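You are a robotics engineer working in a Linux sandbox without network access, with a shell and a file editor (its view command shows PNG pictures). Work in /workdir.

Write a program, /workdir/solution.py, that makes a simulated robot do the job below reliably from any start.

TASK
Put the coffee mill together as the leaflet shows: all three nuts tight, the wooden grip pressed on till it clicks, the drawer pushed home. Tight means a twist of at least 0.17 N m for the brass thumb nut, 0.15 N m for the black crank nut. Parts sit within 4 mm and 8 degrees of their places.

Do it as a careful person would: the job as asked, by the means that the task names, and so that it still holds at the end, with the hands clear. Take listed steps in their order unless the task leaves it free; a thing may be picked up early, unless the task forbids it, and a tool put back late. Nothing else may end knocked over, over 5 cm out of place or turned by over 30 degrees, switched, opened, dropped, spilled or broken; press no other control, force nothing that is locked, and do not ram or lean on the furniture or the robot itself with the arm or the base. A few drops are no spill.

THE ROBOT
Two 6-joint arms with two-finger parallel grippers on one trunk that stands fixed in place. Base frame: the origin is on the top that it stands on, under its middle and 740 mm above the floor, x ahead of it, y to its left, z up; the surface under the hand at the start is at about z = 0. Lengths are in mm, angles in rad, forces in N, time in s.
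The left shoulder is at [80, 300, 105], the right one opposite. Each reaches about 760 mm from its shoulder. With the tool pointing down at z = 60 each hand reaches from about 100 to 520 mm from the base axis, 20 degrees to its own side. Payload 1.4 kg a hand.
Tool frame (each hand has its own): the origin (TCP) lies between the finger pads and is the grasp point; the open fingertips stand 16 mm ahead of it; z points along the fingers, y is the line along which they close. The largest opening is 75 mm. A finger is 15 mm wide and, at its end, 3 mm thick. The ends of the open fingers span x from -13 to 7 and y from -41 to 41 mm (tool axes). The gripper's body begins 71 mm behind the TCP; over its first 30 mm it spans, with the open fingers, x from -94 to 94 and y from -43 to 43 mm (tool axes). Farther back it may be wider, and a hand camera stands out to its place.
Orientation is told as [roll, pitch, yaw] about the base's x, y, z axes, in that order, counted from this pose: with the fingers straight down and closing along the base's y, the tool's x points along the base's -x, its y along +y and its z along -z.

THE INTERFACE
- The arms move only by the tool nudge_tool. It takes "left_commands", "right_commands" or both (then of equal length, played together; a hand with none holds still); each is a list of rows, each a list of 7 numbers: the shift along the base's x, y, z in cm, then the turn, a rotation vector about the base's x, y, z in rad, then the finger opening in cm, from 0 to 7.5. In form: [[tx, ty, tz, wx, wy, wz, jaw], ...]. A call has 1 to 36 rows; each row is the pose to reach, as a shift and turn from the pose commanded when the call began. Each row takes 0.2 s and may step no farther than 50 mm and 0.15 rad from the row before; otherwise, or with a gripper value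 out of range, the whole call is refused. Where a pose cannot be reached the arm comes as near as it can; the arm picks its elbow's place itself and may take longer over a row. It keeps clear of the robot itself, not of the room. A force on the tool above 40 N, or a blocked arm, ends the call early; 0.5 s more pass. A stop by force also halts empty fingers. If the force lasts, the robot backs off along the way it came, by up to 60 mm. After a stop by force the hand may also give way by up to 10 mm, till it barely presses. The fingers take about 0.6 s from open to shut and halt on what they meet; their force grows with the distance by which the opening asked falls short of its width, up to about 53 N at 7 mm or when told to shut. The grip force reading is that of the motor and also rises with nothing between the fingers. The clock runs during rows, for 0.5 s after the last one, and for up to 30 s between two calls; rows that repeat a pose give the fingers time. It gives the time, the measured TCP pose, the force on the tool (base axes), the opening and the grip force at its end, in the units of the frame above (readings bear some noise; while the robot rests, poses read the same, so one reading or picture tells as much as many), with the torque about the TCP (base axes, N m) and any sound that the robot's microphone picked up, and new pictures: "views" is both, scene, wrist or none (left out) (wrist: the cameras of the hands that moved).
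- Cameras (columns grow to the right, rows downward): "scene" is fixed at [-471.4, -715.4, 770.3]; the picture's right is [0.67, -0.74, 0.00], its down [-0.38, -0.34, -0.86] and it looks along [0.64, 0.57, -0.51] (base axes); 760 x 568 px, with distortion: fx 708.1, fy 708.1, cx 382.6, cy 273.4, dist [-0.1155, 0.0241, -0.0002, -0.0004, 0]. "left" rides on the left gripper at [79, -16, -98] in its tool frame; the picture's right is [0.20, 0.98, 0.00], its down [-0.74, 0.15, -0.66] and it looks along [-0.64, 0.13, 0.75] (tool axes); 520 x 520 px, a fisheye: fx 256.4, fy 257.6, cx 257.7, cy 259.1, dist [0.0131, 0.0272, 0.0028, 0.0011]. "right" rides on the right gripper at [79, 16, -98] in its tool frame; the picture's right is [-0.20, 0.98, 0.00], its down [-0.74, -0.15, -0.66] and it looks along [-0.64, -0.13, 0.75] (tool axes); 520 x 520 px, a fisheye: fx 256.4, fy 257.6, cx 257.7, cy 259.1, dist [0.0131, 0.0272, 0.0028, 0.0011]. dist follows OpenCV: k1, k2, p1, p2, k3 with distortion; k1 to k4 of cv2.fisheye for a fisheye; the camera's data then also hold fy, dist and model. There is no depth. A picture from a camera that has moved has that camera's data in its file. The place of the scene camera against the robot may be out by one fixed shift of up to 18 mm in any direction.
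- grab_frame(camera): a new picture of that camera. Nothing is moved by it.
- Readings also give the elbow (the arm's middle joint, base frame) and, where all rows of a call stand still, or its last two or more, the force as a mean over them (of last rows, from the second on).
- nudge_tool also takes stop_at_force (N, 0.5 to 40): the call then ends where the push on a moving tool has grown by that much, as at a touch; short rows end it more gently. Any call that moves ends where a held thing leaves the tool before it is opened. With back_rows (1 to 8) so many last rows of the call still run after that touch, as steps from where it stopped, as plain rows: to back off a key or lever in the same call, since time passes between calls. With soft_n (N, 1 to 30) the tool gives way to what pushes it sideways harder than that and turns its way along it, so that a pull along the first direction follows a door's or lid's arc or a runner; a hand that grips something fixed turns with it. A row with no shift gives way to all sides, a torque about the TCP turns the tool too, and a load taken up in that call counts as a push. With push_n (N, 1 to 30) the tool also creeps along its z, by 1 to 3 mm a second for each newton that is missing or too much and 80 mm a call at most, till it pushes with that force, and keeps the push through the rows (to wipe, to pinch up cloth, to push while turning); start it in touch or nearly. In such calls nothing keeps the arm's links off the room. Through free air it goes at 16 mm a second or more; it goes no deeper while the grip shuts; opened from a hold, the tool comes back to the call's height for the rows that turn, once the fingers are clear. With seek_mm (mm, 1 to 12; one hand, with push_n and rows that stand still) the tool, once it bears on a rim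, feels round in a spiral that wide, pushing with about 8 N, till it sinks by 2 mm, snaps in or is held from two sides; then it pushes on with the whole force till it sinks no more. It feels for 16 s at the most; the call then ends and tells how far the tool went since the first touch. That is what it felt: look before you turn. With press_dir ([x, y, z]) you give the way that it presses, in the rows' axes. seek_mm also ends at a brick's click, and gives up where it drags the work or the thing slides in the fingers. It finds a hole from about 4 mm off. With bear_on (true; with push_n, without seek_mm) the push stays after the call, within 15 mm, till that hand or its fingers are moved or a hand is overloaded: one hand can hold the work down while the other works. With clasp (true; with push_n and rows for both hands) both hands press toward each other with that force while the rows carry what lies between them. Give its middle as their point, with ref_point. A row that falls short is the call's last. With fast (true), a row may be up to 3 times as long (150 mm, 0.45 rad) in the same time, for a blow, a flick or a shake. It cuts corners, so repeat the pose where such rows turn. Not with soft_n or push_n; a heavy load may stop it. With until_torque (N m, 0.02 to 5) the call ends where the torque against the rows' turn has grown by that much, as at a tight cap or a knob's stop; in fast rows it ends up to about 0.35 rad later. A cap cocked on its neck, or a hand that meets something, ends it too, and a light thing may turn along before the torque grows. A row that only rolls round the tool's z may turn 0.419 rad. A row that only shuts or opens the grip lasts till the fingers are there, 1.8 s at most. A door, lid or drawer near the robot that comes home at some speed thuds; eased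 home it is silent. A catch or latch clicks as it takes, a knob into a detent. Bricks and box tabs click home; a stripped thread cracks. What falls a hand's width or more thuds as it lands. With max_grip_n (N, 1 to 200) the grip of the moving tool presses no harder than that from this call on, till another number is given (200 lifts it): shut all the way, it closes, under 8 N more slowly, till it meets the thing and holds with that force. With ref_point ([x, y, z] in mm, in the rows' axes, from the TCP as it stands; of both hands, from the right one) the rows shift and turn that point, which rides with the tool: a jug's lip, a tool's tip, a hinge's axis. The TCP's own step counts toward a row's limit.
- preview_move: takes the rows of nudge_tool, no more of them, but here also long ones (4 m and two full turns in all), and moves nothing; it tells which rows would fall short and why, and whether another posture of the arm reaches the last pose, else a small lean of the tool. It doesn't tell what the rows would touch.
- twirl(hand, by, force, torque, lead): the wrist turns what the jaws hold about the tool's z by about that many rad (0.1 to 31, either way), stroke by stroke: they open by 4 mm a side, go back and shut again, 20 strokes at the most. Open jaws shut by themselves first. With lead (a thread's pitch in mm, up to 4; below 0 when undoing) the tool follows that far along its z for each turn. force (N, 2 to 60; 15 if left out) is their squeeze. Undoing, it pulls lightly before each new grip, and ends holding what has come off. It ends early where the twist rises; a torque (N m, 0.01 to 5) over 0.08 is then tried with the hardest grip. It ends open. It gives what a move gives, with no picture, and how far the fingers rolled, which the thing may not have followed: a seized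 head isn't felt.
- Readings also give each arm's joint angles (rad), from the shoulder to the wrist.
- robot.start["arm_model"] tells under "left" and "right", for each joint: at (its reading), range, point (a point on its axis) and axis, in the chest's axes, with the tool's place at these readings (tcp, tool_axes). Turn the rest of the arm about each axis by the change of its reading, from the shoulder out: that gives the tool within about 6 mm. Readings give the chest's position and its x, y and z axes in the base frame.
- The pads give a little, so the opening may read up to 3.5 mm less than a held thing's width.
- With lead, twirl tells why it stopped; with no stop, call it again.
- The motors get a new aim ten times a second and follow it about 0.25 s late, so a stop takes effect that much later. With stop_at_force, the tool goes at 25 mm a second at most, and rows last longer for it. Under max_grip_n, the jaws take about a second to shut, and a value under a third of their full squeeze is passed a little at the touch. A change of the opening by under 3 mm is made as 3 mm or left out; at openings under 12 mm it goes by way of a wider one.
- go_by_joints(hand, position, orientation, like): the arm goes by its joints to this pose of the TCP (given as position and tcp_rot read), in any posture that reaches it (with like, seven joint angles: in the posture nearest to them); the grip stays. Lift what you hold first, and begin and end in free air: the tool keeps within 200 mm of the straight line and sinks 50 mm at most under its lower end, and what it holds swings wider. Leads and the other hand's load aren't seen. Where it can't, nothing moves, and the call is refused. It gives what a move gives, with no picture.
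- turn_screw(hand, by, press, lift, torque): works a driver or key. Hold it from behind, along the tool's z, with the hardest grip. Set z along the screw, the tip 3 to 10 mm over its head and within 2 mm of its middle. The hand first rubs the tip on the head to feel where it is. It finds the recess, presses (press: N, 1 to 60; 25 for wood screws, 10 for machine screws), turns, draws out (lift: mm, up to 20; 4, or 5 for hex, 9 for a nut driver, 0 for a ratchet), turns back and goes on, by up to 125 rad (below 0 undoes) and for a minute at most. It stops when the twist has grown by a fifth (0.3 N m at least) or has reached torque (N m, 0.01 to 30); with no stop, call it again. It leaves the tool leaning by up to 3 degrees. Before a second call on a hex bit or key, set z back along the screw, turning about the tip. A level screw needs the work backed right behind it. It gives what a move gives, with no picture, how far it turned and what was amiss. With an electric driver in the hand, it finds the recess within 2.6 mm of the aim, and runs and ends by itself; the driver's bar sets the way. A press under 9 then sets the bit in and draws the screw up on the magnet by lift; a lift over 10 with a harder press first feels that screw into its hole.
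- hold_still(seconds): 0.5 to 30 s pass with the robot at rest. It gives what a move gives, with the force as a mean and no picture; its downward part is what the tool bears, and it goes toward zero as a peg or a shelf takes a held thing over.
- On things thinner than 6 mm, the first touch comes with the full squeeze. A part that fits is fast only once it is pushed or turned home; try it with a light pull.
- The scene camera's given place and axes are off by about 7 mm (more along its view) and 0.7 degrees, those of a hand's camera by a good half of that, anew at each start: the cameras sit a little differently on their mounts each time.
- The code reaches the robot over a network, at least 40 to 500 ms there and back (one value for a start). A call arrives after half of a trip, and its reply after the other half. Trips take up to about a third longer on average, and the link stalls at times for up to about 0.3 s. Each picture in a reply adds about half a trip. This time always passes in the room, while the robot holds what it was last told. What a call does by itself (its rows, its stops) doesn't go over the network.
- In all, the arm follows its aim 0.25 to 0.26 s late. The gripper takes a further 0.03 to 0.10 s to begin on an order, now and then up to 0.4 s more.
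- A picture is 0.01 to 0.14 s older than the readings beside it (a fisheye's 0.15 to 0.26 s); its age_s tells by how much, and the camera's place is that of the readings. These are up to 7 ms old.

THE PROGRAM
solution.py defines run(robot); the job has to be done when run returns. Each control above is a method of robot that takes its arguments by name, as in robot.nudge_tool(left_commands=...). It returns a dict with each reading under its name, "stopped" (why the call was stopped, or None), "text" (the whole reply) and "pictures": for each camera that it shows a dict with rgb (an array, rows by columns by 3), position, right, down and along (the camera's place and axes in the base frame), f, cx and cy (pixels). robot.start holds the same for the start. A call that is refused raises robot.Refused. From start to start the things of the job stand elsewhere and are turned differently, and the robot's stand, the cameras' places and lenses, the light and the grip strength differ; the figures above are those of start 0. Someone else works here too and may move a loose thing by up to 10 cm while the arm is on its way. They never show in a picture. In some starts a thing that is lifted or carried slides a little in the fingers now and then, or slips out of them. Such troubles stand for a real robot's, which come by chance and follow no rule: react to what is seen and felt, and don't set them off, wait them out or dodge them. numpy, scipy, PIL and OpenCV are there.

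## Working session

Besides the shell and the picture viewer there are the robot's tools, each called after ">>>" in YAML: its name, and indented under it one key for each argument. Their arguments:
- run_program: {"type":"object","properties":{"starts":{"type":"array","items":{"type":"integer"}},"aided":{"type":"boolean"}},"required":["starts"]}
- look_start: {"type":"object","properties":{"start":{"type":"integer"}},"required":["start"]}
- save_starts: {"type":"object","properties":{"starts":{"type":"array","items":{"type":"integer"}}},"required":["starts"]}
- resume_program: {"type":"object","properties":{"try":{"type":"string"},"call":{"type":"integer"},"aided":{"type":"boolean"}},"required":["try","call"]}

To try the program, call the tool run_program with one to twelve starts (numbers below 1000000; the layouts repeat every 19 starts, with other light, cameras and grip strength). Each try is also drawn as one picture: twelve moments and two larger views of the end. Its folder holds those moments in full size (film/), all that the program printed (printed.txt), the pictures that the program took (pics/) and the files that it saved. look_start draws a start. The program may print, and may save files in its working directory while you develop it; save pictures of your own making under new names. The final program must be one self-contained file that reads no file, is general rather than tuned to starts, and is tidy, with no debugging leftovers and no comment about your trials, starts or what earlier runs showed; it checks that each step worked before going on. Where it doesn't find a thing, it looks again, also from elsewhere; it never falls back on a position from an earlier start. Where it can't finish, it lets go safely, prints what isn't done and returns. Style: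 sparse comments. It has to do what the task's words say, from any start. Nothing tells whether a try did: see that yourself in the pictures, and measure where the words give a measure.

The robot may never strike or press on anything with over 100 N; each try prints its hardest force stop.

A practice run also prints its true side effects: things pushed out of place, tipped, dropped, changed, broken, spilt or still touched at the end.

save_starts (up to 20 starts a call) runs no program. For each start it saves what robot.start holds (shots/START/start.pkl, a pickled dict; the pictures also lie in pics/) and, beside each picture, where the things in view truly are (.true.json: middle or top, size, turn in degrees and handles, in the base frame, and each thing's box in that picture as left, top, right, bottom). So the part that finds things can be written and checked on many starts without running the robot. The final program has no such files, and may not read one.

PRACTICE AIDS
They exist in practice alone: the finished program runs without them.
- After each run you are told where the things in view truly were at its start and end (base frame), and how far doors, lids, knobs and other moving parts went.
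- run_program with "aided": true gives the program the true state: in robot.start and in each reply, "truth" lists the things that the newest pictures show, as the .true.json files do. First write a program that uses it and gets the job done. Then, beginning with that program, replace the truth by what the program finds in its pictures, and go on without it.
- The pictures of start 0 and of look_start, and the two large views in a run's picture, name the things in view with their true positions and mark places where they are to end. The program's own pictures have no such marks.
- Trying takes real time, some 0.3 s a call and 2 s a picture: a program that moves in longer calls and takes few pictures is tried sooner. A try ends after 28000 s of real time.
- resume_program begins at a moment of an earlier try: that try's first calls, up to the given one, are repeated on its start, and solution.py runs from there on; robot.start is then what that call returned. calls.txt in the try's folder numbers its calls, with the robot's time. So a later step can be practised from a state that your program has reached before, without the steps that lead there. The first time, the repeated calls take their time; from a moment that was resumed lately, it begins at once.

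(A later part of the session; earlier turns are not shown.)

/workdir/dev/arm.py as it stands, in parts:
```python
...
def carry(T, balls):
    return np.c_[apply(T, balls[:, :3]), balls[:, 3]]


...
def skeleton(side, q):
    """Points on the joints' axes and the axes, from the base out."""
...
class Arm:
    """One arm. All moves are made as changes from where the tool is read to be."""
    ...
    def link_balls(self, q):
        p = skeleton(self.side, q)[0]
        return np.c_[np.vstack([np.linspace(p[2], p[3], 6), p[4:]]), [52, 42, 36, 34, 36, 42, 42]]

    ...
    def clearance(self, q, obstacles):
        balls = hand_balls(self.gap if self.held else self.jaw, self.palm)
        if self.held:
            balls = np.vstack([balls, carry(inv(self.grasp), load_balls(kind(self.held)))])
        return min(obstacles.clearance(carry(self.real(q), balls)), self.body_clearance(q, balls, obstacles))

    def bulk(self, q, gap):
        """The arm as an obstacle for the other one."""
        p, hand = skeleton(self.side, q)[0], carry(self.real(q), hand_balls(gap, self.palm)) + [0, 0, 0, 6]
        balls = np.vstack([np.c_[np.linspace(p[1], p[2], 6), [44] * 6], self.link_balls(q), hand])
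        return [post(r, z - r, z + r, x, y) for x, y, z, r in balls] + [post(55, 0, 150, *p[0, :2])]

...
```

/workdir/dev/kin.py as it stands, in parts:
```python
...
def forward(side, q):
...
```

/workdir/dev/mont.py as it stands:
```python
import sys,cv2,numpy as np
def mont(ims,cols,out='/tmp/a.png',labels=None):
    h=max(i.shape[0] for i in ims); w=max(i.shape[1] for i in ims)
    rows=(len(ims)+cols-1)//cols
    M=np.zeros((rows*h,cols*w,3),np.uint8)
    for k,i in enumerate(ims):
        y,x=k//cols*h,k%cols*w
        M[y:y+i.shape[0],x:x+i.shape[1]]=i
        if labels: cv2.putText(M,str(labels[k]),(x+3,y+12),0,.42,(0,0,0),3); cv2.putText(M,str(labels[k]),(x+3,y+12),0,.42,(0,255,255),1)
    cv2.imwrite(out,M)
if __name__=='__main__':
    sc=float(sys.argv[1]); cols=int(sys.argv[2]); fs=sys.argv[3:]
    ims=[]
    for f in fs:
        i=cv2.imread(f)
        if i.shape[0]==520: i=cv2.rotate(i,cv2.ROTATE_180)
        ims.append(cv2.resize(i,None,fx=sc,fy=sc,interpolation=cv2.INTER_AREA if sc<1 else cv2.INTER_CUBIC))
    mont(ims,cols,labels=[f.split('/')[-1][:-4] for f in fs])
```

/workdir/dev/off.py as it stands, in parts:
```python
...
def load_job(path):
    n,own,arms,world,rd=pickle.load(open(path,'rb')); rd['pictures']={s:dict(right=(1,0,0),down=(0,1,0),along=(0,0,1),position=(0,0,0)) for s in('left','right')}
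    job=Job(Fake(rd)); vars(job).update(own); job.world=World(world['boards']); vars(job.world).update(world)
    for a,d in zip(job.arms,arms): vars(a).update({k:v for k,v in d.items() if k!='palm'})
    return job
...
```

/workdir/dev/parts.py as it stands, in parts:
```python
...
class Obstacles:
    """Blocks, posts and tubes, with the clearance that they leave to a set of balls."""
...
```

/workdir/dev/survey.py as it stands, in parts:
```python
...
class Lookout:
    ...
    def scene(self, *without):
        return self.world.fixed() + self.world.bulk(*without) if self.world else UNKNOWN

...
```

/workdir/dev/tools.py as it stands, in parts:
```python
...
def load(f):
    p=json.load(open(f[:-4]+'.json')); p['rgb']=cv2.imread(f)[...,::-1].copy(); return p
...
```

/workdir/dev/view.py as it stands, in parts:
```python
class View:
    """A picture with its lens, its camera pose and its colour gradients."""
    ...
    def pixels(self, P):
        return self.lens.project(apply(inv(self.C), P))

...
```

```bash
cd /workdir/dev; OBS=1 ./lg 039_start24 190 402 421 | sed 's/mill \[[^]]*\]//'; python mont.py 0.66 4 ../runs/039_start24/o039[23]*.png ../runs/039_start24/o040[6-9]*.png ../runs/039_start24/o041[4-7]*.png ../runs/039_start24/o047[34]*.png; cat > m2.py <<'E'
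from m1 import *
run,a,b=sys.argv[1],int(sys.argv[2]),int(sys.argv[3])
for m in pickle.load(open(glob.glob('../runs/%s*/moves.pkl'%run)[0],'rb')):
    call,side,path,orders,got,lead,push,stop,opt,held=m
    if a<=call<=b: print(call,side[0],'want',(path[-1]-path[0])*1e3,'cmd',(orders[-1]-orders[0])*1e3,'got',(got-path[0])*1e3,'lead0',lead*1e3,len(orders)-1,forward(side,got)[:3,3]-forward(side,path[-1])[:3,3], 'P' if push is not None else '', stop and stop[:20] or '')
print(np.round(got,2).tolist())
E
./py m2.py 039_start24 428 440; ./py m2.py 039_start24 466 473
```

```text
[402] obs [ 0.14 -0.48 -2.82][-0.1 0.2 -0. ]  bush [ 0.15 -0.27 -0.4 ][-0. -1.9 -0.2] -1.44 spi:22 hop:41 nut:45 nut:61 bod:57 bus:75
[403] obs [10.58 -2.68 0.87][ 0.3 0. -0.8]  (bush [0.46 0.19 0.53][1.7 0.9 0. ]) spi:29 hop:57 nut:49 nut:58 bod:55 bus:37
[403] at [ 2.07 -1.25 42.86] 1.26 [4.80 3.50 1.70] [([322 115 177] [168 187] -111 3)]
[404] obs [ 0.11 -0.08 -0.8 ][-0.4 0. -0. ]  bush [ 0.55 -0.13 0.06][-0. 1.1 -0.1] -1.05 spi:19 hop:44 nut:47 nut:60 bod:54 bus:68
[405] obs [10.32 -2.55 0.91][ 0.3 0. -0.8]  (bush [ 0.19 0.09 -1.53][-0.4 -0.2 0. ]) spi:29 hop:57 nut:49 nut:56 bod:54 bus:44
[405] at [ 0.55 0.08 29.75] 0.43 [4.50 2.90 1.90] [([321 116 164] [155 173] -110 2)]
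[406] obs [ 0.13 0.08 -2.98][-0.2 0.1 -0. ]  bush [ 0.49 -0.15 -0.25][ 0. 2.7 -0. ] -1.69 spi:22 hop:49 nut:44 nut:61 bod:55 bus:74
[407] obs [10. -2.78 0.91][ 0.4 0. -0.8]  (bush [0.52 0.11 1.18][-0. -0.1 -0. ]) spi:31 hop:56 nut:51 nut:57 bod:54 bus:44
[407] at [-0.6 1.56 21.96] 2.89 [5.10 3.50 1.60] [([320 116 157] [148 166] -110 2)]
[408] obs [ 0.01 0.18 -1.84][0.1 0.3 0. ]  bush [ 0.25 -0.09 -0.01][ 0. 0.2 -0. ] -1.16 spi:28 hop:47 nut:45 nut:62 bod:56 bus:74
[409] obs [10.06 -3.17 0.9 ][ 0.3 0.1 -0.9]  (bush [ 0.13 -0.03 -0.8 ][1.2 0.6 0. ]) spi:40 hop:57 nut:57 nut:57 bod:55 bus:39
[409] at [-0.98 0.97 19.58] 2.33 [-5.10 -4.20 -2.30] [([319 115 155] [145 164] -110 4)]
[410] obs [ 0.03 -0.14 -1.76][-0.1 0.1 -0. ]  bush [ 0.43 -0.07 0.05][ 0. 0.5 -0. ] -1.49 spi:25 hop:42 nut:46 nut:60 bod:58 bus:75
[411] obs [ 9.91 -2.88 0.8 ][ 0.3 0.1 -0.9]  (bush [ 0.27 -0.01 -0.93][0.2 0. 0. ]) spi:40 hop:57 nut:58 nut:57 bod:55 bus:36
[411] at [-1.45 1.09 16.21] 0.97 [-4.40 -3.20 -0.80] [([319 116 152] [142 163] -110 6)]
[412] obs [-0.07 0.01 -1.76][0. 0.3 0. ]  bush [ 0.23 -0.06 -0.02][ 0. 0.3 -0. ] -1.74 spi:11 hop:47 nut:43 nut:58 bod:62 bus:69
[413] obs [10.19 -2.87 0.8 ][ 0.3 0.1 -1. ]  (bush [ 0.26 0.03 -0.67][0.4 0.1 0. ]) spi:29 hop:56 nut:55 nut:56 bod:55 bus:40
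[413] at [-2.19 2.57 14.32] 1.41 [1.40 1.40 2.80] [([318 117 151] [140 161] -110 6)]
[414] obs [-0.23 0.33 -1. ][0.1 0.4 0. ]  bush [ 0.14 -0.09 -0.06][ 0. 0.1 -0. ] -1.77 spi:11 hop:46 nut:40 nut:57 bod:61 bus:66
[415] obs [10.69 -3.67 0.86][ 0.3 0.1 -1.1]  (bush [ 0.15 0.04 -0.35][1.1 0.5 0. ]) spi:30 hop:56 nut:53 nut:56 bod:54 bus:42
[415] at [-2.1 2.99 13.49] 2.05 [-3.50 -1.40 1.40] [([318 117 150] [139 160] -110 7)]
[416] obs [-0.42 0.33 -0.74][0.2 0.3 0. ]  bush [ 0.09 -0.11 -0.1 ][ 0. -0.1 -0. ] -2.11 spi:5 hop:49 nut:46 nut:59 bod:60 bus:63
[417] obs [11.73 -4.47 0.88][ 0.3 0.1 -1.2]  (bush [0.11 0.06 0.15][-0.6 -0.4 -0. ]) spi:19 hop:56 nut:53 nut:57 bod:55 bus:38
[417] at [-2.72 3.98 13.53] 0.53 [-4 -1.40 0.90] [([317 118 149] [139 160] -110 8)]
[418] obs [-0.24 0.12 -0.58][0.1 0.4 0. ]  bush [-0. -0.14 -0.34][0.1 0.5 0.1] -1.36 spi:10 hop:49 nut:41 nut:59 bod:56 bus:63
[419] obs [12.17 -4.68 0.85][ 0.3 0.1 -1.3]  (bush [ 0.1 -0.02 -0.85][-1.4 -0.8 -0. ]) spi:9 hop:56 nut:54 nut:58 bod:54 bus:35
[419] at [-3.14 4.35 9.18] 0.81 [0.60 1.10 5.70] [([317 118 145] [135 156] -110 8)]
[419] HELD UP
[420] slipped [0.52 0.56 0.59] 0.59 False
[420] obs [-0.06 0.12 -2.29][-0.1 0.2 -0. ]  bush [-0.26 -0.04 -0.25][0. 0.7 0. ] -2.09 spi:10 hop:48 nut:39 nut:60 bod:54 bus:72
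[421] obs [-0.01 -0.05 -2.66][ 0. 0.1 -0. ]  bush [-0.1 -0.04 -0.11][ 0. -0.8 -0. ] -2.10 spi:18 hop:46 nut:41 nut:60 bod:50 bus:68
429 r want [ -5.9  -7.1  40.8 -38.1 -29.6   5.3] cmd [ -9.3 -12.6  40.8 -38.1 -29.6  20.3] got [ -9.1  -4.8  40.6 -35.3 -31.6   0.6] lead0 [ 1.4  2.5  3.  -9.  -8.  -5. ] 1 [ 0.7 -1.  -0.8]  
431 r want [  0.   -0.7  13.4 -12.3   0.    0. ] cmd [  0.3  -0.7  13.4 -12.3   0.3   0. ] got [ -0.7  -6.9  18.3 -16.6  -9.2   3.1] lead0 [ 1.1 -3.   3.  -9.  -6.  10. ] 2 [-0.7  0.2  2.7] P 
433 r want [ -0.1   3.1 -44.4  41.9   0.   -0.1] cmd [ -0.9   2.8 -45.5  55.7   0.   -1. ] got [ -0.1   0.9 -39.   33.7   4.3   1.1] lead0 [ 2.2  3.2 -1.9 -4.7  3.5  7. ] 3 [ 0.8  0.1 -0.8]  
434 r want [ 14.6  14.9 -47.5  46.8  56.5   4.3] cmd [ 15.1  14.9 -47.5  46.8  65.3   9.5] got [ 13.4  12.9 -56.8  51.8  46.1   5.2] lead0 [ 1.5  3.  -3.   9.  -0.8  4.8] 2 [-0.2  0.7  4.7]  
436 r want [ -0.2  -7.4  70.4 -62.7  -0.   -0.2] cmd [ -1.7 -13.4  70.4 -75.7  -0.3  -2. ] got [ -0.9  -9.   70.2 -64.3  -6.5   0.9] lead0 [2.  3.  3.  4.  8.  9.1] 8 [-0.1  0.5  1.7] P 
438 r want [  0.   -1.8  32.8 -30.6   0.    0. ] cmd [  0.   -3.5  32.6 -32.2  -6.2   0.1] got [ -1.1  -7.6  30.6 -27.7 -11.3  -0.1] lead0 [ 1.2 -1.3  3.2 -7.4 14.2  6.2] 4 [-0.9  0.2  4.6] P 
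440 r want [ -0.    4.9 -62.4  58.1   0.   -0. ] cmd [ -0.5   5.  -70.5  79.  -11.4  -0.3] got [  0.8   0.6 -58.6  53.2   2.3   3.4] lead0 [  2.3   2.8   5.1 -11.9  19.4   6.3] 4 [0.1 0.2 0.7]  
[0.76, -0.24, 1.53, 1.23, -0.0, 0.01]
466 r want [ -0.   -0.6 -25.6  26.7   0.   -0. ] cmd [ -0.   -5.6 -35.5  43.1 -22.6  -0. ] got [  1.8  -0.8 -21.6  24.3  13.2  -2.7] lead0 [ 1.9  4.   7.  -7.4 30.6 -8.2] 2 [-0.  -0.4 -2.9]  
467 r want [ 13.7  18.1 -72.6  72.4  55.7   4.9] cmd [ 15.7  21.9 -72.6  72.4  68.9  20.4] got [ 13.9  10.6 -66.8  69.1  53.3   5.3] lead0 [ 0.  -0.9 -3.   9.  -5.2 -5.5] 2 [-0.9 -0.3  2.1]  
469 r want [  8.1  19.5 -43.   41.5  43.6   6.4] cmd [  8.3  19.5 -43.   41.5  43.6   6.9] got [  8.8  25.9 -56.4  52.4  43.5   3.3] lead0 [ 1.8  3.  -3.   9.   8.   9.5] 2 [-0.   0.5  0.6]  
471 r want [ -0.1  -2.6  40.3 -37.1   0.   -0.1] cmd [ -0.5  -2.6  40.3 -44.3  -0.   -0.6] got [  1.2  -0.4  37.  -29.2  -1.    1.9] lead0 [ 1.3 -3.   3.  -1.9  8.  10. ] 5 [-1.1 -0.1 -0.2] P 
473 r want [  0.   -0.7  22.5 -21.3   0.    0. ] cmd [  0.3   1.6  19.2 -13.4  -0.9   0.3] got [ -3.7  -2.1  18.3 -17.2 -19.6  -1.6] lead0 [ -0.4  -5.2   6.3 -17.    9.    7.5] 3 [-0.3  0.2  4.3] P 
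[0.76, -0.24, 1.53, 1.23, -0.0, 0.01]
```

View /tmp/a.png

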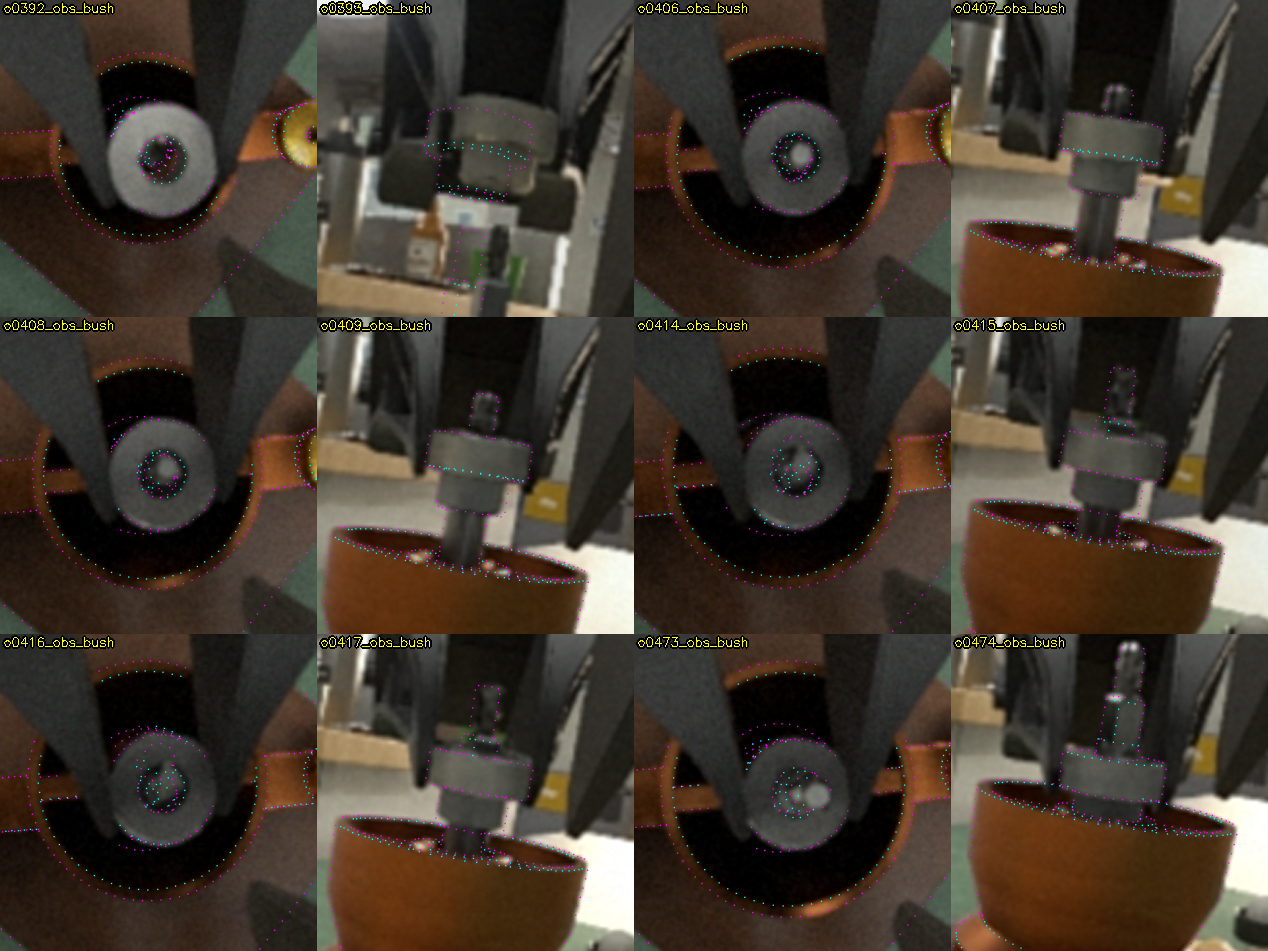

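```bash
cd /workdir/dev; ./lg 039_start33 190 255 305; sed -n '272,290p' ../runs/039_start33/trace.txt | cut -c1-330; echo; ./lg 039_start28 190 228 240
```

```text
[255] turn 13 True stop16: the torque grew by the amount 0.36 [-1.03 1.02 0.2 ] [2.40 -1.90 2.40] -0.04 23.50
[257] true [([311 33 98] [89 108] 69 0)]
[260] turn 14 True stop4: the torque grew by the amount 0.02 [-0.98 0.56 -0.01] [0.80 -1.50 -0.50] -0.13 23.80
[262] check nut1 0.51 [-0.2 -0.02 0.85] 1.72 [([311 33 98] [89 108] 67 0)]
[262] ===== 5 second thumb nut
[262] ---- checkpoint step5
[264] locate nut2 [(0.47 2.30 178) (0.47 2.30 178) (0.46 2.30 178) (0.46 2.30 178)]
[264] shift nut2 178.43 -> right [ 210. -189.21 8. ] -140 6.62 41.48 43 97
[268] gripped nut2 23.50 24.30 [2.02 0.99 0.37][-0.1 -0.4 -0.2]
[268] in hand [ 2.56 0.02 -3. ][-0.1 0.8 -0.1] -0.16
[272] put down nut2 [-2.23 0.69 5.37][ 0.5 0.3 -0. ] 94.99
[275] locate nut2 [(0.41 1.70 90) (0.41 1.70 90) (0.41 1.70 90) (0.36 1.30 92)]
[275] plan nut2 right 8.20 40.04 50 [-2.85 0. 16.83]
[277] TROUBLE the right hand was stopped: stop3: the arm was blocked (forearm on something outside); the commanded pose is now the measured one
[277] ---- checkpoint trouble
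[281] locate nut2 [(0.40 1.80 90) (0.40 1.70 90) (0.40 1.70 90) (0.40 1.70 90)]
[281] plan nut2 right 8.28 40.47 50 [-2.85 0. 16.83]
[282] TROUBLE the right arm was stopped on its way: stop15: the arm was blocked (forearm on something outside); the commanded pose is now the measured one
[282] ---- checkpoint trouble
[286] locate nut2 [(0.42 1.90 90) (0.42 1.90 90) (0.42 1.90 90) (0.42 1.90 90)]
[286] plan nut2 right 8.13 40.22 50 [-2.85 0. 16.83]
[287] TROUBLE the right arm was stopped on its way: stop16: the arm was blocked (forearm on something outside); the commanded pose is now the measured one
[287] ---- checkpoint trouble
[291] locate nut2 [(0.43 2 90) (0.43 2 90) (0.34 1.10 54) (0.34 1.10 54)]
[291] plan nut2 right 8.14 40.17 50 [-2.85 0. 16.83]
[293] TROUBLE the right hand was stopped: stop3: the arm was blocked (forearm on something outside); the commanded pose is now the measured one
[293] ---- checkpoint trouble
[297] locate nut2 [(0.41 1.80 90) (0.40 1.70 90) (0.40 1.70 90) (0.30 0.80 55)]
[297] plan nut2 right 8.14 40.72 50 [-2.85 0. 16.83]
[299] TROUBLE the right hand was stopped: stop3: the arm was blocked (forearm on something outside); the commanded pose is now the measured one
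[299] ---- checkpoint trouble
[303] locate nut2 [(0.41 1.80 90) (0.40 1.70 89) (0.31 0.90 54) (0.31 0.80 90)]
[303] plan nut2 right 8.16 40.58 50 [-2.85 0. 16.83]
[304] TROUBLE the right arm was stopped on its way: stop16: the arm was blocked; the commanded pose is now the measured one
[304] ---- checkpoint trouble
[305] ---- checkpoint end
272 nudge_tool right (5, [-0.0, 0.08, -0.92, -0.01, 0.02, -0.01, 0.0]) {'views': 'none', 'stop_at_force': 13} [205.6, -196.1, 27.0] [-0.8, -5.3, 5.8] [-0.64, -0.41, -0.36] 23.5 stopped in row 5 (right hand): the force on the tool changed by as much as was asked; the commanded pose now lies on the row's line, as far along as the 
273 nudge_tool right (2, [0.0, 0.0, 0.0, 0.0, 0.0, 0.0, 3.35]) {'views': 'none'} [203.7, -195.7, 28.0] [-0.8, -1.6, 3.1] [-0.42, -0.21, -0.15] 33.3 None {}
274 nudge_tool right (6, [0.09, -0.17, 4.59, -0.01, -0.01, 0.01, 3.35]) {'views': 'none', 'stop_at_force': 22} [209.5, -196.6, 69.6] [0.0, -0.4, -1.4] [-0.04, -0.05, 0.02] 33.6 None {}
275 nudge_tool right (26, [5.19, 1.55, 3.71, -0.45, -1.13, 1.84, 7.5]) {'views': 'wrist'} [257.7, -180.0, 109.7] [0.7, 1.1, 1.5] [0.05, 0.02, 0.01] 75.1 None {}
276 nudge_tool right (16, [-5.18, 2.04, -5.54, -0.99, 0.38, 1.03, 6.03]) {'views': 'wrist'} [210.8, -160.5, 57.1] [6.0, -8.6, 8.5] [0.05, 0.04, -0.07] 60.0 None {'the right forearm leant on something, up to 35 N': ''}
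277 nudge_tool right (3, [-0.24, -0.8, -2.2, -0.01, 0.02, 0.03, 3.83]) {'views': 'none', 'stop_at_force': 22} [211.5, -162.4, 54.0] [3.3, -4.2, 8.0] [-0.09, 0.02, -0.06] 38.0 stopped in row 3 (right hand): the arm was blocked (forearm on something outside); the commanded pose is now the measured one {'the right forearm leant on 
278 nudge_tool right (27, [5.79, -33.1, 21.41, 0.87, -1.49, -2.06, 3.83]) {'views': 'none'} [265.7, -493.2, 266.0] [0.0, -0.5, -2.6] [0.0, 0.06, 0.01] 38.0 None {'the right forearm leant on something, up to 17 N': '', 'hardest press of base, trunk or arm so far': '46 N', 'stops so far': 1}
279 nudge_tool left (17, [-3.01, -37.79, -2.26, -0.05, 0.12, -1.49, 7.5]) {'views': 'wrist'} [238.7, 113.6, 242.6] [-0.7, 1.6, 0.0] [-0.04, -0.05, -0.05] 74.8 None {'hardest press of base, trunk or arm so far': '46 N', 'stops so far': 1}
280 nudge_tool left (16, [3.0, 38.2, 2.41, 0.07, -0.13, 1.5, 7.5]) {'views': 'none'} [265.6, 494.1, 264.8] [-1.2, -0.7, -1.8] [-0.06, 0.01, 0.02] 74.8 None {'hardest press of base, trunk or arm so far': '46 N', 'stops so far': 1}
281 nudge_tool right (16, [-1.3, 31.87, -17.15, -0.01, 0.41, 1.42, 7.5]) {'views': 'wrist'} [253.5, -176.1, 98.7] [1.7, 0.8, 0.4] [0.01, 0.07, -0.04] 75.1 None {'hardest press of base, trunk or arm so far': '46 N', 'stops so far': 1}
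282 nudge_tool right (16, [-4.83, 1.66, -4.24, -0.99, 0.36, 1.03, 6.03]) {'views': 'wrist'} [206.7, -160.5, 54.3] [0.2, 2.6, -1.3] [-0.08, 0.02, 0.06] 60.0 stopped in row 15 (right hand): the arm was blocked (forearm on something outside); the commanded pose is now the measured one {'the right forearm leant on something, up to 1
283 nudge_tool right (26, [6.27, -33.29, 21.38, 0.79, -1.45, -2.03, 6.03]) {'views': 'none'} [265.5, -492.0, 263.3] [1.4, -1.8, 1.8] [0.01, 0.06, 0.02] 60.0 None {'hardest press of base, trunk or arm so far': '46 N', 'stops so far': 2}
284 nudge_tool left (17, [-2.82, -38.26, -2.64, -0.06, 0.14, -1.5, 7.5]) {'views': 'wrist'} [239.5, 110.8, 239.5] [0.0, 1.5, -0.6] [-0.05, -0.06, -0.02] 74.8 None {'hardest press of base, trunk or arm so far': '46 N', 'stops so far': 2}
285 nudge_tool left (15, [2.95, 38.5, 2.74, 0.07, -0.15, 1.49, 7.5]) {'views': 'none'} [262.9, 496.5, 264.3] [-1.1, -0.6, -2.1] [-0.04, 0.04, 0.08] 74.8 None {'hardest press of base, trunk or arm so far': '46 N', 'stops so far': 2}
286 nudge_tool right (17, [-1.16, 31.28, -16.64, -0.02, 0.42, 1.43, 7.5]) {'views': 'wrist'} [254.5, -178.7, 99.3] [0.4, -0.6, 1.8] [0.0, 0.09, -0.01] 75.1 None {'hardest press of base, trunk or arm so far': '46 N', 'stops so far': 2}
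287 nudge_tool right (16, [-4.84, 1.89, -4.43, -1.01, 0.36, 1.04, 6.03]) {'views': 'wrist'} [209.0, -159.1, 53.9] [0.0, 0.8, 0.5] [0.01, 0.0, 0.03] 60.0 stopped in row 16 (right hand): the arm was blocked (forearm on something outside); the commanded pose is now the measured one {'the right forearm leant on something, up to 12 N
288 nudge_tool right (26, [6.04, -33.43, 21.42, 0.82, -1.45, -2.04, 6.03]) {'views': 'none'} [265.8, -491.6, 264.0] [0.7, 1.3, -1.7] [-0.01, 0.07, 0.01] 60.0 None {'hardest press of base, trunk or arm so far': '46 N', 'stops so far': 3}
289 nudge_tool left (17, [-2.68, -38.43, -2.62, -0.07, 0.13, -1.5, 7.5]) {'views': 'wrist'} [238.5, 110.1, 240.9] [0.6, 0.1, 1.4] [-0.02, -0.05, -0.03] 74.8 None {'hardest press of base, trunk or arm so far': '46 N', 'stops so far': 3}
290 nudge_tool left (16, [2.97, 38.65, 2.56, 0.07, -0.14, 1.5, 7.5]) {'views': 'none'} [263.5, 497.5, 263.6] [1.2, -0.5, 2.1] [-0.05, 0.06, 0.03] 74.8 None {'hardest press of base, trunk or arm so far': '46 N', 'stops so far': 3}

[229] turn 14 True stop4: the torque grew by the amount 0.04 [-3.09 0.08 0.13] [-0.10 0.20 0.90] -0.03 23.50
[231] check nut1 0.57 [-0.33 0.05 0.8 ] 1.03 [([255 73 98] [89 108] -63 0)]
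[231] ===== 5 second thumb nut
[231] ---- checkpoint step5
[232] locate nut2 [(0.57 2.50 9) (0.57 2.50 9) (0.40 1.60 53) (0.39 1.40 38)]
[232] plan nut2 left 8.06 1.77 10 [-0.55 0. 18.16]
[236] gripped nut2 23.80 24.30 [ 0.39 0.26 -1.43][ 0.1 -0.3 0.3]
[236] in hand [ 1.31 0.02 -2.45][-0.1 4.5 0.1] -0.08
[238] at mill 0.61
[239] TROUBLE the right arm was stopped on its way: out of reach
[239] ---- checkpoint trouble
[240] TROUBLE there is no place to put the thumb nut down
[240] ---- checkpoint trouble
[240] TROUBLE there is no place to put the thumb nut down
[240] ---- checkpoint trouble
[240] TROUBLE there is no place to put the thumb nut down
[240] ---- checkpoint trouble
[240] TROUBLE there is no place to put the thumb nut down
[240] ---- checkpoint trouble
[240] TROUBLE there is no place to put the thumb nut down
[240] ---- checkpoint trouble
[240] ---- checkpoint end
```

```bash
cd /workdir/dev; ./lg 039_start30 170 45 160 | grep -v "^\[[0-9]*\] at \[" ; ./lg 039_start30 170 572 630 | grep -v checkpoint; echo;  ./lg 039_start23 170 420 476 | grep -v checkpoint
```

```text
[47] check ring 0.62 [-0.27 -0.22 0.58] 0.21 [([301 63 92] [84 100] -73 0)]
[47] ===== 2 spindle
[47] ---- checkpoint step2
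[67] TROUBLE the spindle was not found
[67] ---- checkpoint trouble
[89] TROUBLE the spindle was not found
[89] ---- checkpoint trouble
[111] TROUBLE the spindle was not found
[111] ---- checkpoint trouble
[133] TROUBLE the spindle was not found
[133] ---- checkpoint trouble
[155] plan spindle left 0.79 20.25 20 [-1.81 0. 71.6 ]
[160] gripped spindle 8.80 9.80 [ 0.13 0.82 -0.93][0. 0.3 0.1]
[160] in hand [ 3.66 0.51 -3.78][-0.1 0.4 1. ] 0.33
[573] check cover 0.57 [-0.31 -0.37 0.38] 0.72 [([301 64 143] [136 149] 61 0)]
[573] ===== 8 crank
[575] locate crank [(0.50 4.60 1) (0.50 4.60 1) (0.50 4.60 1) (0.50 4.60 1)]
[575] plan crank left 4.48 18.61 20 [-3.32 0. 18.5 ]
[580] gripped crank 19.60 20 [-1.79 0.37 -0.52][-0.1 0.5 0. ]
[580] in hand [-1.43 0.11 -0.56][-0.3 -0. 0.4] 0.07
[582] at mill 0.67
[583] watch right [ -13.49 -215.44 -0.95] [ 0.88 -0.01 -0.47]
[585] at [ 1.33 1.75 25.14] 0.74 [2.40 -2.80 0] [([344 57 190] [175 205] -11 1)]
[587] at [-0.45 0.99 26.32] 0.59 [2.70 -1.80 1.20] [([341 57 191] [177 206] -11 1)]
[589] at [-1.33 -0.11 24.94] 0.64 [2 -2.70 2.30] [([341 55 190] [175 205] -11 1)]
[591] at [ 0.28 0.4 24.71] 0.33 [1.80 -2.70 1.60] [([342 56 190] [175 205] -11 2)]
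[593] at [-0.28 0.42 19.22] 0.18 [2.10 -2 0.40] [([342 56 184] [169 199] -11 2)]
[595] at [-0.94 -0.37 10.86] 0.73 [2.50 -2 0.90] [([342 55 176] [161 191] -11 2)]
[597] swung -0.39
[599] at [ 0.77 -0.36 -0.5 ] 0.75 [2.80 -0.80 9.70] [([286 24 165] [150 181] -112 2)]
[600] TROUBLE the left arm cannot reach there
[604] locate crank [(0.59 5.20 3)]
[604] plan crank left 6.49 46.50 50 [-7.14 0. 16.6 ]
[608] gripped crank 19.60 20 [-0.26 -1.66 -0.58][-0.2 -0.2 0.1]
[608] in hand [ 1.36 0.51 -0.08][-3. 0.1 -2.4] 0.02
[610] at mill 0.51
[611] watch right [ -13. -207.05 53.52] [ 0.98 -0.11 0.14]
[613] at [ 0.08 -1.57 27.51] 0.22 [0.30 -1.30 0.90] [([340 51 200] [179 222] -15 7)]
[615] at [-0.19 -1.46 27.91] 1.08 [1 -2.30 1.30] [([340 51 200] [179 221] -15 7)]
[617] at [-0.84 0.6 24.99] 0.70 [1.30 -2.10 0.60] [([339 53 199] [176 221] -15 9)]
[619] at [-0.06 -0.4 25.04] 0.47 [-0.50 -2.10 1] [([340 52 199] [177 222] -16 9)]
[621] at [-0.21 -0.07 18.88] 1.32 [0.10 -1.30 0.60] [([340 53 193] [170 215] -16 9)]
[623] at [ 1.84 -0.52 10.06] 0.28 [-1.30 -0.70 3] [([341 53 184] [161 208] -15 10)]
[625] swung 12.38
[628] at [ 1.73 -1.86 9.21] 1.38 [-3.10 2.20 -0.80] [([286 27 183] [160 206] -115 10)]
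[628] TROUBLE the crank does not drop onto the spindle's square
[628] TROUBLE the left arm cannot reach there
[628] TROUBLE the left arm cannot reach there
[628] TROUBLE the left arm cannot reach there
[628] TROUBLE the left arm cannot reach there

[422] check cover 0.56 [ 0.03 -0.18 -0.52] 0.87 [([331 137 143] [136 149] -64 0)]
[422] ===== 8 crank
[424] locate crank [(0.55 5.10 4) (0.55 5 4) (0.55 5 4) (0.55 5 4)]
[424] plan crank left 3.25 15.77 20 [-3.32 0. 18.5 ]
[430] gripped crank 19.60 20 [ 0.21 -0.5 -0.93][-0.4 -0.1 0.2]
[430] in hand [ 2.24 0.53 -2.76][-1.6 1.4 0.1] -0.23
[432] at mill 0.64
[433] watch right [ -4.87 -217.51 5.06] [ 0.9 -0.05 -0.44]
[435] at [ 1.73 -0.89 27.07] 0.65 [1 0.20 1.60] [([374 126 192] [177 208] -13 2)]
[437] at [ 1.39 -0.89 27.05] 0.43 [-1.30 1.70 -1.60] [([373 127 192] [177 207] -12 1)]
[439] at [ 0.83 -1.21 26.99] 0.32 [-0.10 0.60 -0.60] [([373 126 192] [177 207] -12 1)]
[441] at [-2.18 0.8 22.52] 0.56 [2.20 -1.30 0.80] [([371 128 187] [172 202] -13 1)]
[443] at [-1.17 1.04 23.03] 0.27 [-2.90 0.90 -2.30] [([371 128 188] [173 203] -13 1)]
[445] at [-0.46 0.73 17.5 ] 0.50 [2.40 -1.50 1.10] [([371 128 182] [167 197] -13 1)]
[447] at [0.07 0.26 9.26] 0.99 [2.60 -0.80 1.80] [([372 128 174] [160 189] -13 2)]
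[449] swung -0.54
[451] at [ 0.66 -1.9 -1.11] 0.24 [0.80 0.50 6.70] [([316 97 164] [149 179] -113 1)]
[454] TROUBLE the left hand was stopped: out of reach
[457] locate crank [(0.61 5.50 4) (0.18 -0 6) (0.11 -0.20 10)]
[457] plan crank right 8.70 54.51 50 [ 7.14 -0. 16.6 ]
[462] gripped crank 19.40 20 [-0.52 -0.88 -0.17][-0.6 0.2 -0.2]
[462] in hand [ 0.58 -0.12 0.38][ 0.4 0.9 -0. ] -0.50
[464] at mill 0.75
[465] watch left [-215.55 3.69 -0.09] [-0.2 0.98 0.04]
[467] at [-0.67 -3.01 22.06] 1.82 [4.80 2.70 1.40] [([345 93 186] [167 204] -73 4)]
[469] at [ 0.66 -0.16 27.91] 0.53 [4.10 3.70 2.20] [([345 95 190] [171 209] -73 5)]
[471] at [ 0.48 0.46 19.28] 0.69 [4.10 3 1.40] [([345 96 182] [163 201] -73 5)]
[473] at [0.51 0.83 9.42] 1.20 [4.20 3.20 1.30] [([345 96 172] [153 191] -73 5)]
[474] TROUBLE the left arm was stopped on its way: out of reach
[475] TROUBLE the left arm cannot reach there
[475] TROUBLE the left arm cannot reach there
[475] TROUBLE the left arm cannot reach there
[475] TROUBLE the left arm cannot reach there
```

```bash
cd /workdir/dev; cat off.py | head -44; ls ../runs/039_start33/film ../runs/039_start33/*state*27* ; cat > /tmp/q.py <<'E'
from off import *
import pickle
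job=load_job('../runs/039_start33/state_0277_trouble.pkl')
arm=job.arms[0]; q=arm.q; print(q)
p,ax=skeleton('right',q); print(p.round(0))
ob=Obstacles(job.scene())
for b in arm.link_balls(q): print(b.round(0), ob.clearance(b[None]).round(1), Obstacles(job.world.bulk()).clearance(b[None]).round(1))
print(job.world.things['body'].round(2)); print(arm.theta[6:12])
E
./py /tmp/q.py
```

```text
import json,pickle,glob,sys,os,time
D=os.path.dirname(os.path.abspath(__file__))
MODULES=[m for m in open(D+'/modules.txt').read().split() if os.path.exists(f'{D}/{m}.py')]
for _m in MODULES: exec(compile(open(f"{D}/{_m}.py").read().replace("#D note(","note(" if os.environ.get("NOTE") else "#D note("),f'{D}/{_m}.py','exec'))
from mont import mont
np.set_printoptions(precision=2,suppress=True,linewidth=170)
cv2.setNumThreads(1)
LOGS={int(f.split('start')[1].split('/')[0])%19:f for f in glob.glob(D+'/../runs/00[789]_start*/log.pkl')}
KIND={'coffee mill body':'body','ring burr':'ring','burr spindle':'spindle','copper hopper':'hopper','spindle bush':'bush','hopper cover':'cover','mill crank':'crank','brass washer':'washer','grounds drawer':'drawer','brass thumb nut':'nut','black crank nut':'cap','wooden crank grip':'grip','burr board':'burr board','crank board':'crank board','coffee mill leaflet':'leaflet','small ball dish':'dish'}
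class Fake:
    Refused=ValueError
    def __init__(s,start): s.start=start
def truths(replies):
    out={}
    for r in replies:
        for t in r.get('truth',[]):
            if t['name'] in KIND and not any(np.hypot(*(np.array(u['centre'])-t['centre'])[:2])<8 for u in out.get(KIND[t['name']],[])): out.setdefault(KIND[t['name']],[]).append(t)
    return out
def draw(view,objs,centre=None,half=None,size=520,gamma=1):
    C=view.C; Ts=[(s,inv(C)@T) for s,T in objs]
    if centre is None: c=vec(view.rgb.shape[1]/2,view.rgb.shape[0]/2); hp=c[0]
    else:
        c=view.lens.project(apply(inv(C),centre)); hp=half*view.lens.f[0]/np.linalg.norm(centre-C[:3,3])
    k=size/2/hp*(-1 if view.lens.fisheye else 1)
    A=np.array([[k,0,size/2-k*c[0]],[0,k,size/2-k*c[1]]])
    im=cv2.warpAffine((255*np.clip(view.rgb[...,::-1]/255,0,1)**gamma).astype(np.uint8),A,(size,size),flags=cv2.INTER_CUBIC)
    w=2 if abs(k)>2.5 else 1
    for s,T in Ts:
        l=view.outline(s,T,Ts)
        for (u,v),kd in zip(l.uv@A[:,:2].T+A[:,2],l.kind):
            if 0<=u<size-1 and 0<=v<size-1: im[int(v):int(v)+w,int(u):int(u)+w]=(255,0,255) if kd==2 else (255,255,0)
    return im
def note(*a): print(*a)
def load_job(path):
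    n,own,arms,world,rd=pickle.load(open(path,'rb')); rd['pictures']={s:dict(right=(1,0,0),down=(0,1,0),along=(0,0,1),position=(0,0,0)) for s in('left','right')}
    job=Job(Fake(rd)); vars(job).update(own); job.world=World(world['boards']); vars(job.world).update(world)
    for a,d in zip(job.arms,arms): vars(a).update({k:v for k,v in d.items() if k!='palm'})
    return job
def load_view(job,run,pic,pk):
    """pic: pics/NNN_side (no ext), pk: oNNNN_tag.pkl"""
    d=json.load(open(f'{run}/pics/{pic}.json')); d['rgb']=cv2.imread(f'{run}/pics/{pic}.png')[...,::-1]
    side,q,gap,C,mount,things,held=pickle.load(open(f'{run}/{pk}','rb')); v=View(d,C); v.arm=job.arms[side=='left']; v.q,v.gap=q,gap
    v.mask_hand(mount,gap); v.balance(v.arm.table); v.things=things
    return v
../runs/039_start33/state_0277_trouble.pkl

../runs/039_start33/film:
00_0s.png
01_27s.png
02_73s.png
03_132s.png
04_208s.png
05_265s.png
06_365s.png
07_471s.png
08_671s.png
09_833s.png
10_1100s.png
11_1192s.png
[ 1.16  0.41  1.95  1.37  0.39 -0.51]
[[  60. -300.  105.]
 [  68. -282.  105.]
 [ 111. -184.  347.]
 [ 197.   13.  215.]
 [ 180.  -25.  153.]]
[ 111. -184.  347.   52.] 40.0 40.0
[ 128. -145.  320.   42.] 40.0 40.0
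[ 145. -106.  294.   36.] 40.0 40.0
[162. -66. 267.  34.] 40.0 40.0
[179. -27. 241.  36.] 40.0 40.0
[197.  13. 215.  42.] 40.0 40.0
[180. -25. 153.  42.] 36.7 36.7
[[  0.1    0.99   0.   258.07]
 [ -0.99   0.1    0.    77.58]
 [  0.     0.     1.     0.  ]
 [  0.     0.     0.     1.  ]]
[-3.38  1.45 -0.6  -0.01 -0.01 -0.01]
```

```bash
cd /workdir/dev; ls ../runs/039_start33/pics | tail -22 | tr '\n' ' '; grep -E "^ *27[4-8] " ../runs/039_start33/calls.txt | cut -c1-300; python mont.py 0.9 2 ../runs/039_start33/film/{07,08,09,10}_*.png
```

```text
334_right.json 334_right.png 335_right.json 335_right.png 338_left.json 338_left.png 340_right.json 340_right.png 341_right.json 341_right.png 344_left.json 344_left.png 346_right.json 346_right.png 347_right.json 347_right.png 351_left.json 351_left.png 353_right.json 353_right.png 354_right.json 354_right.png 274 1018.5 s nudge_tool
275 1025.6 s nudge_tool
276 1033.6 s nudge_tool
277 1036.2 s nudge_tool
278 1042.8 s nudge_tool
```

View /tmp/a.png

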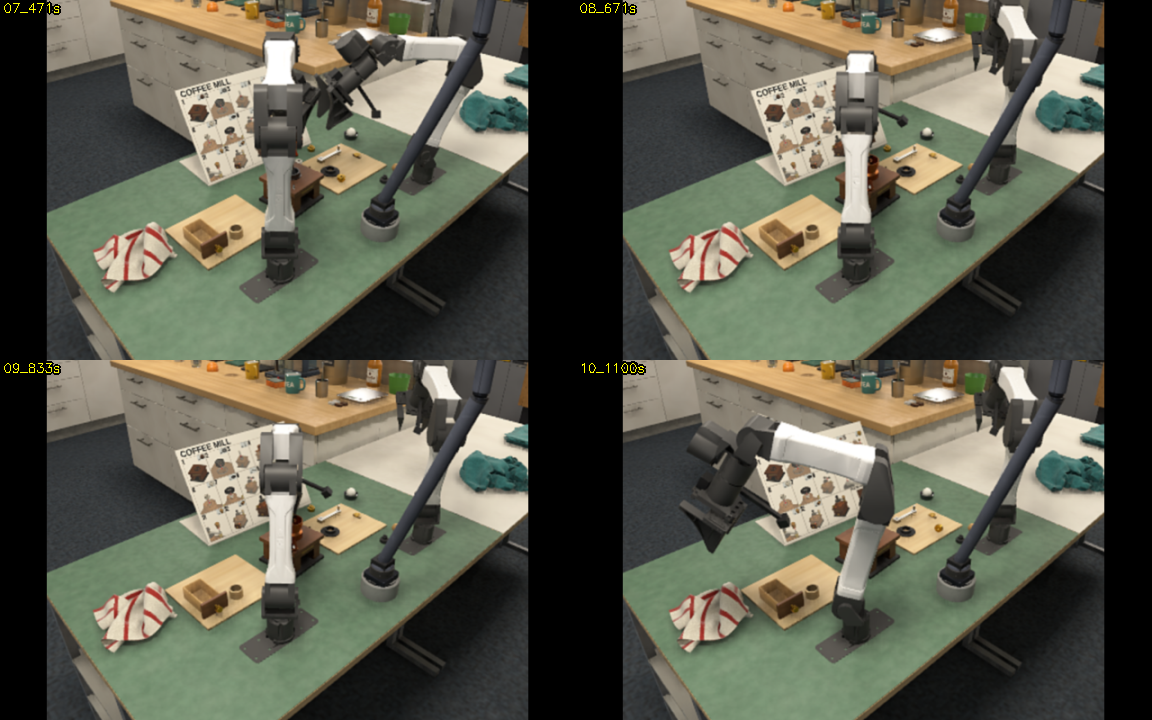

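```bash
cd /workdir/dev; cat > t25.py <<'E'
from off import *
ims=[]
for s,side in [(a.split(':')[0],a.split(':')[1]) for a in sys.argv[1:]]:
    st=pickle.load(open(f'../shots/{s}/start.pkl','rb')); pic=st['pictures']['scene']; v=View(pic)
    arm=Arm(None,side,dict(st)); q=arm.q; p=skeleton(side,q)[0]
    balls=np.vstack([arm.link_balls(q),carry(forward(side,q),arm.palm)])
    c=v.pixels(p[4]); k=5; S=640
    A=np.array([[k,0,S/2-k*c[0]],[0,k,S/2-k*c[1]]])
    im=cv2.warpAffine((255*(np.asarray(pic['rgb'])[...,::-1]/255)**0.6).astype(np.uint8),A,(S,S),flags=cv2.INTER_CUBIC)
    for j,b in enumerate(balls):
        u=v.pixels(b[:3])@A[:,:2].T+A[:,2]; r=b[3]*v.lens.f[0]/np.linalg.norm(b[:3]-v.C[:3,3])*k
        cv2.circle(im,tuple(u.astype(int)),int(r),(0,255,255) if j<len(arm.link_balls(q)) else (255,255,0),1)
    ims.append(im); print(s,v.C[:3,3])
cv2.imwrite('/tmp/a.png',np.vstack([np.hstack(ims[:2]),np.hstack(ims[2:4])]))
E
for s in ../shots/*; do python -c "
import json,sys;d=json.load(open('$s/pics/000_scene.json'));print('$s'[9:],[int(x) for x in d['position']],end='; ')" 2>/dev/null; done; ./py t25.py 0:right 0:left 1:right 1:left
```

```text
0 [-471, -715, 770]; 1 [-216, -476, 785]; 10 [108, 81, 977]; 11 [-333, 466, 656]; 12 [-18, 95, 1026]; 13 [-34, -357, 836]; 14 [-153, -317, 844]; 15 [128, 11, 991]; 16 [-90, -342, 895]; 17 [45, -72, 1008]; 18 [57, -91, 997]; 2 [-208, 572, 717]; 3 [-328, 802, 946]; 4 [33, -377, 883]; 5 [-115, -369, 842]; 6 [-138, -313, 835]; 7 [-153, -363, 805]; 8 [76, -13, 1018]; 9 [-348, -1085, 1225]; 0 [-471.4 -715.4  770.3]
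0 [-471.4 -715.4  770.3]
1 [-216.4 -476.5  785.3]
1 [-216.4 -476.5  785.3]
```

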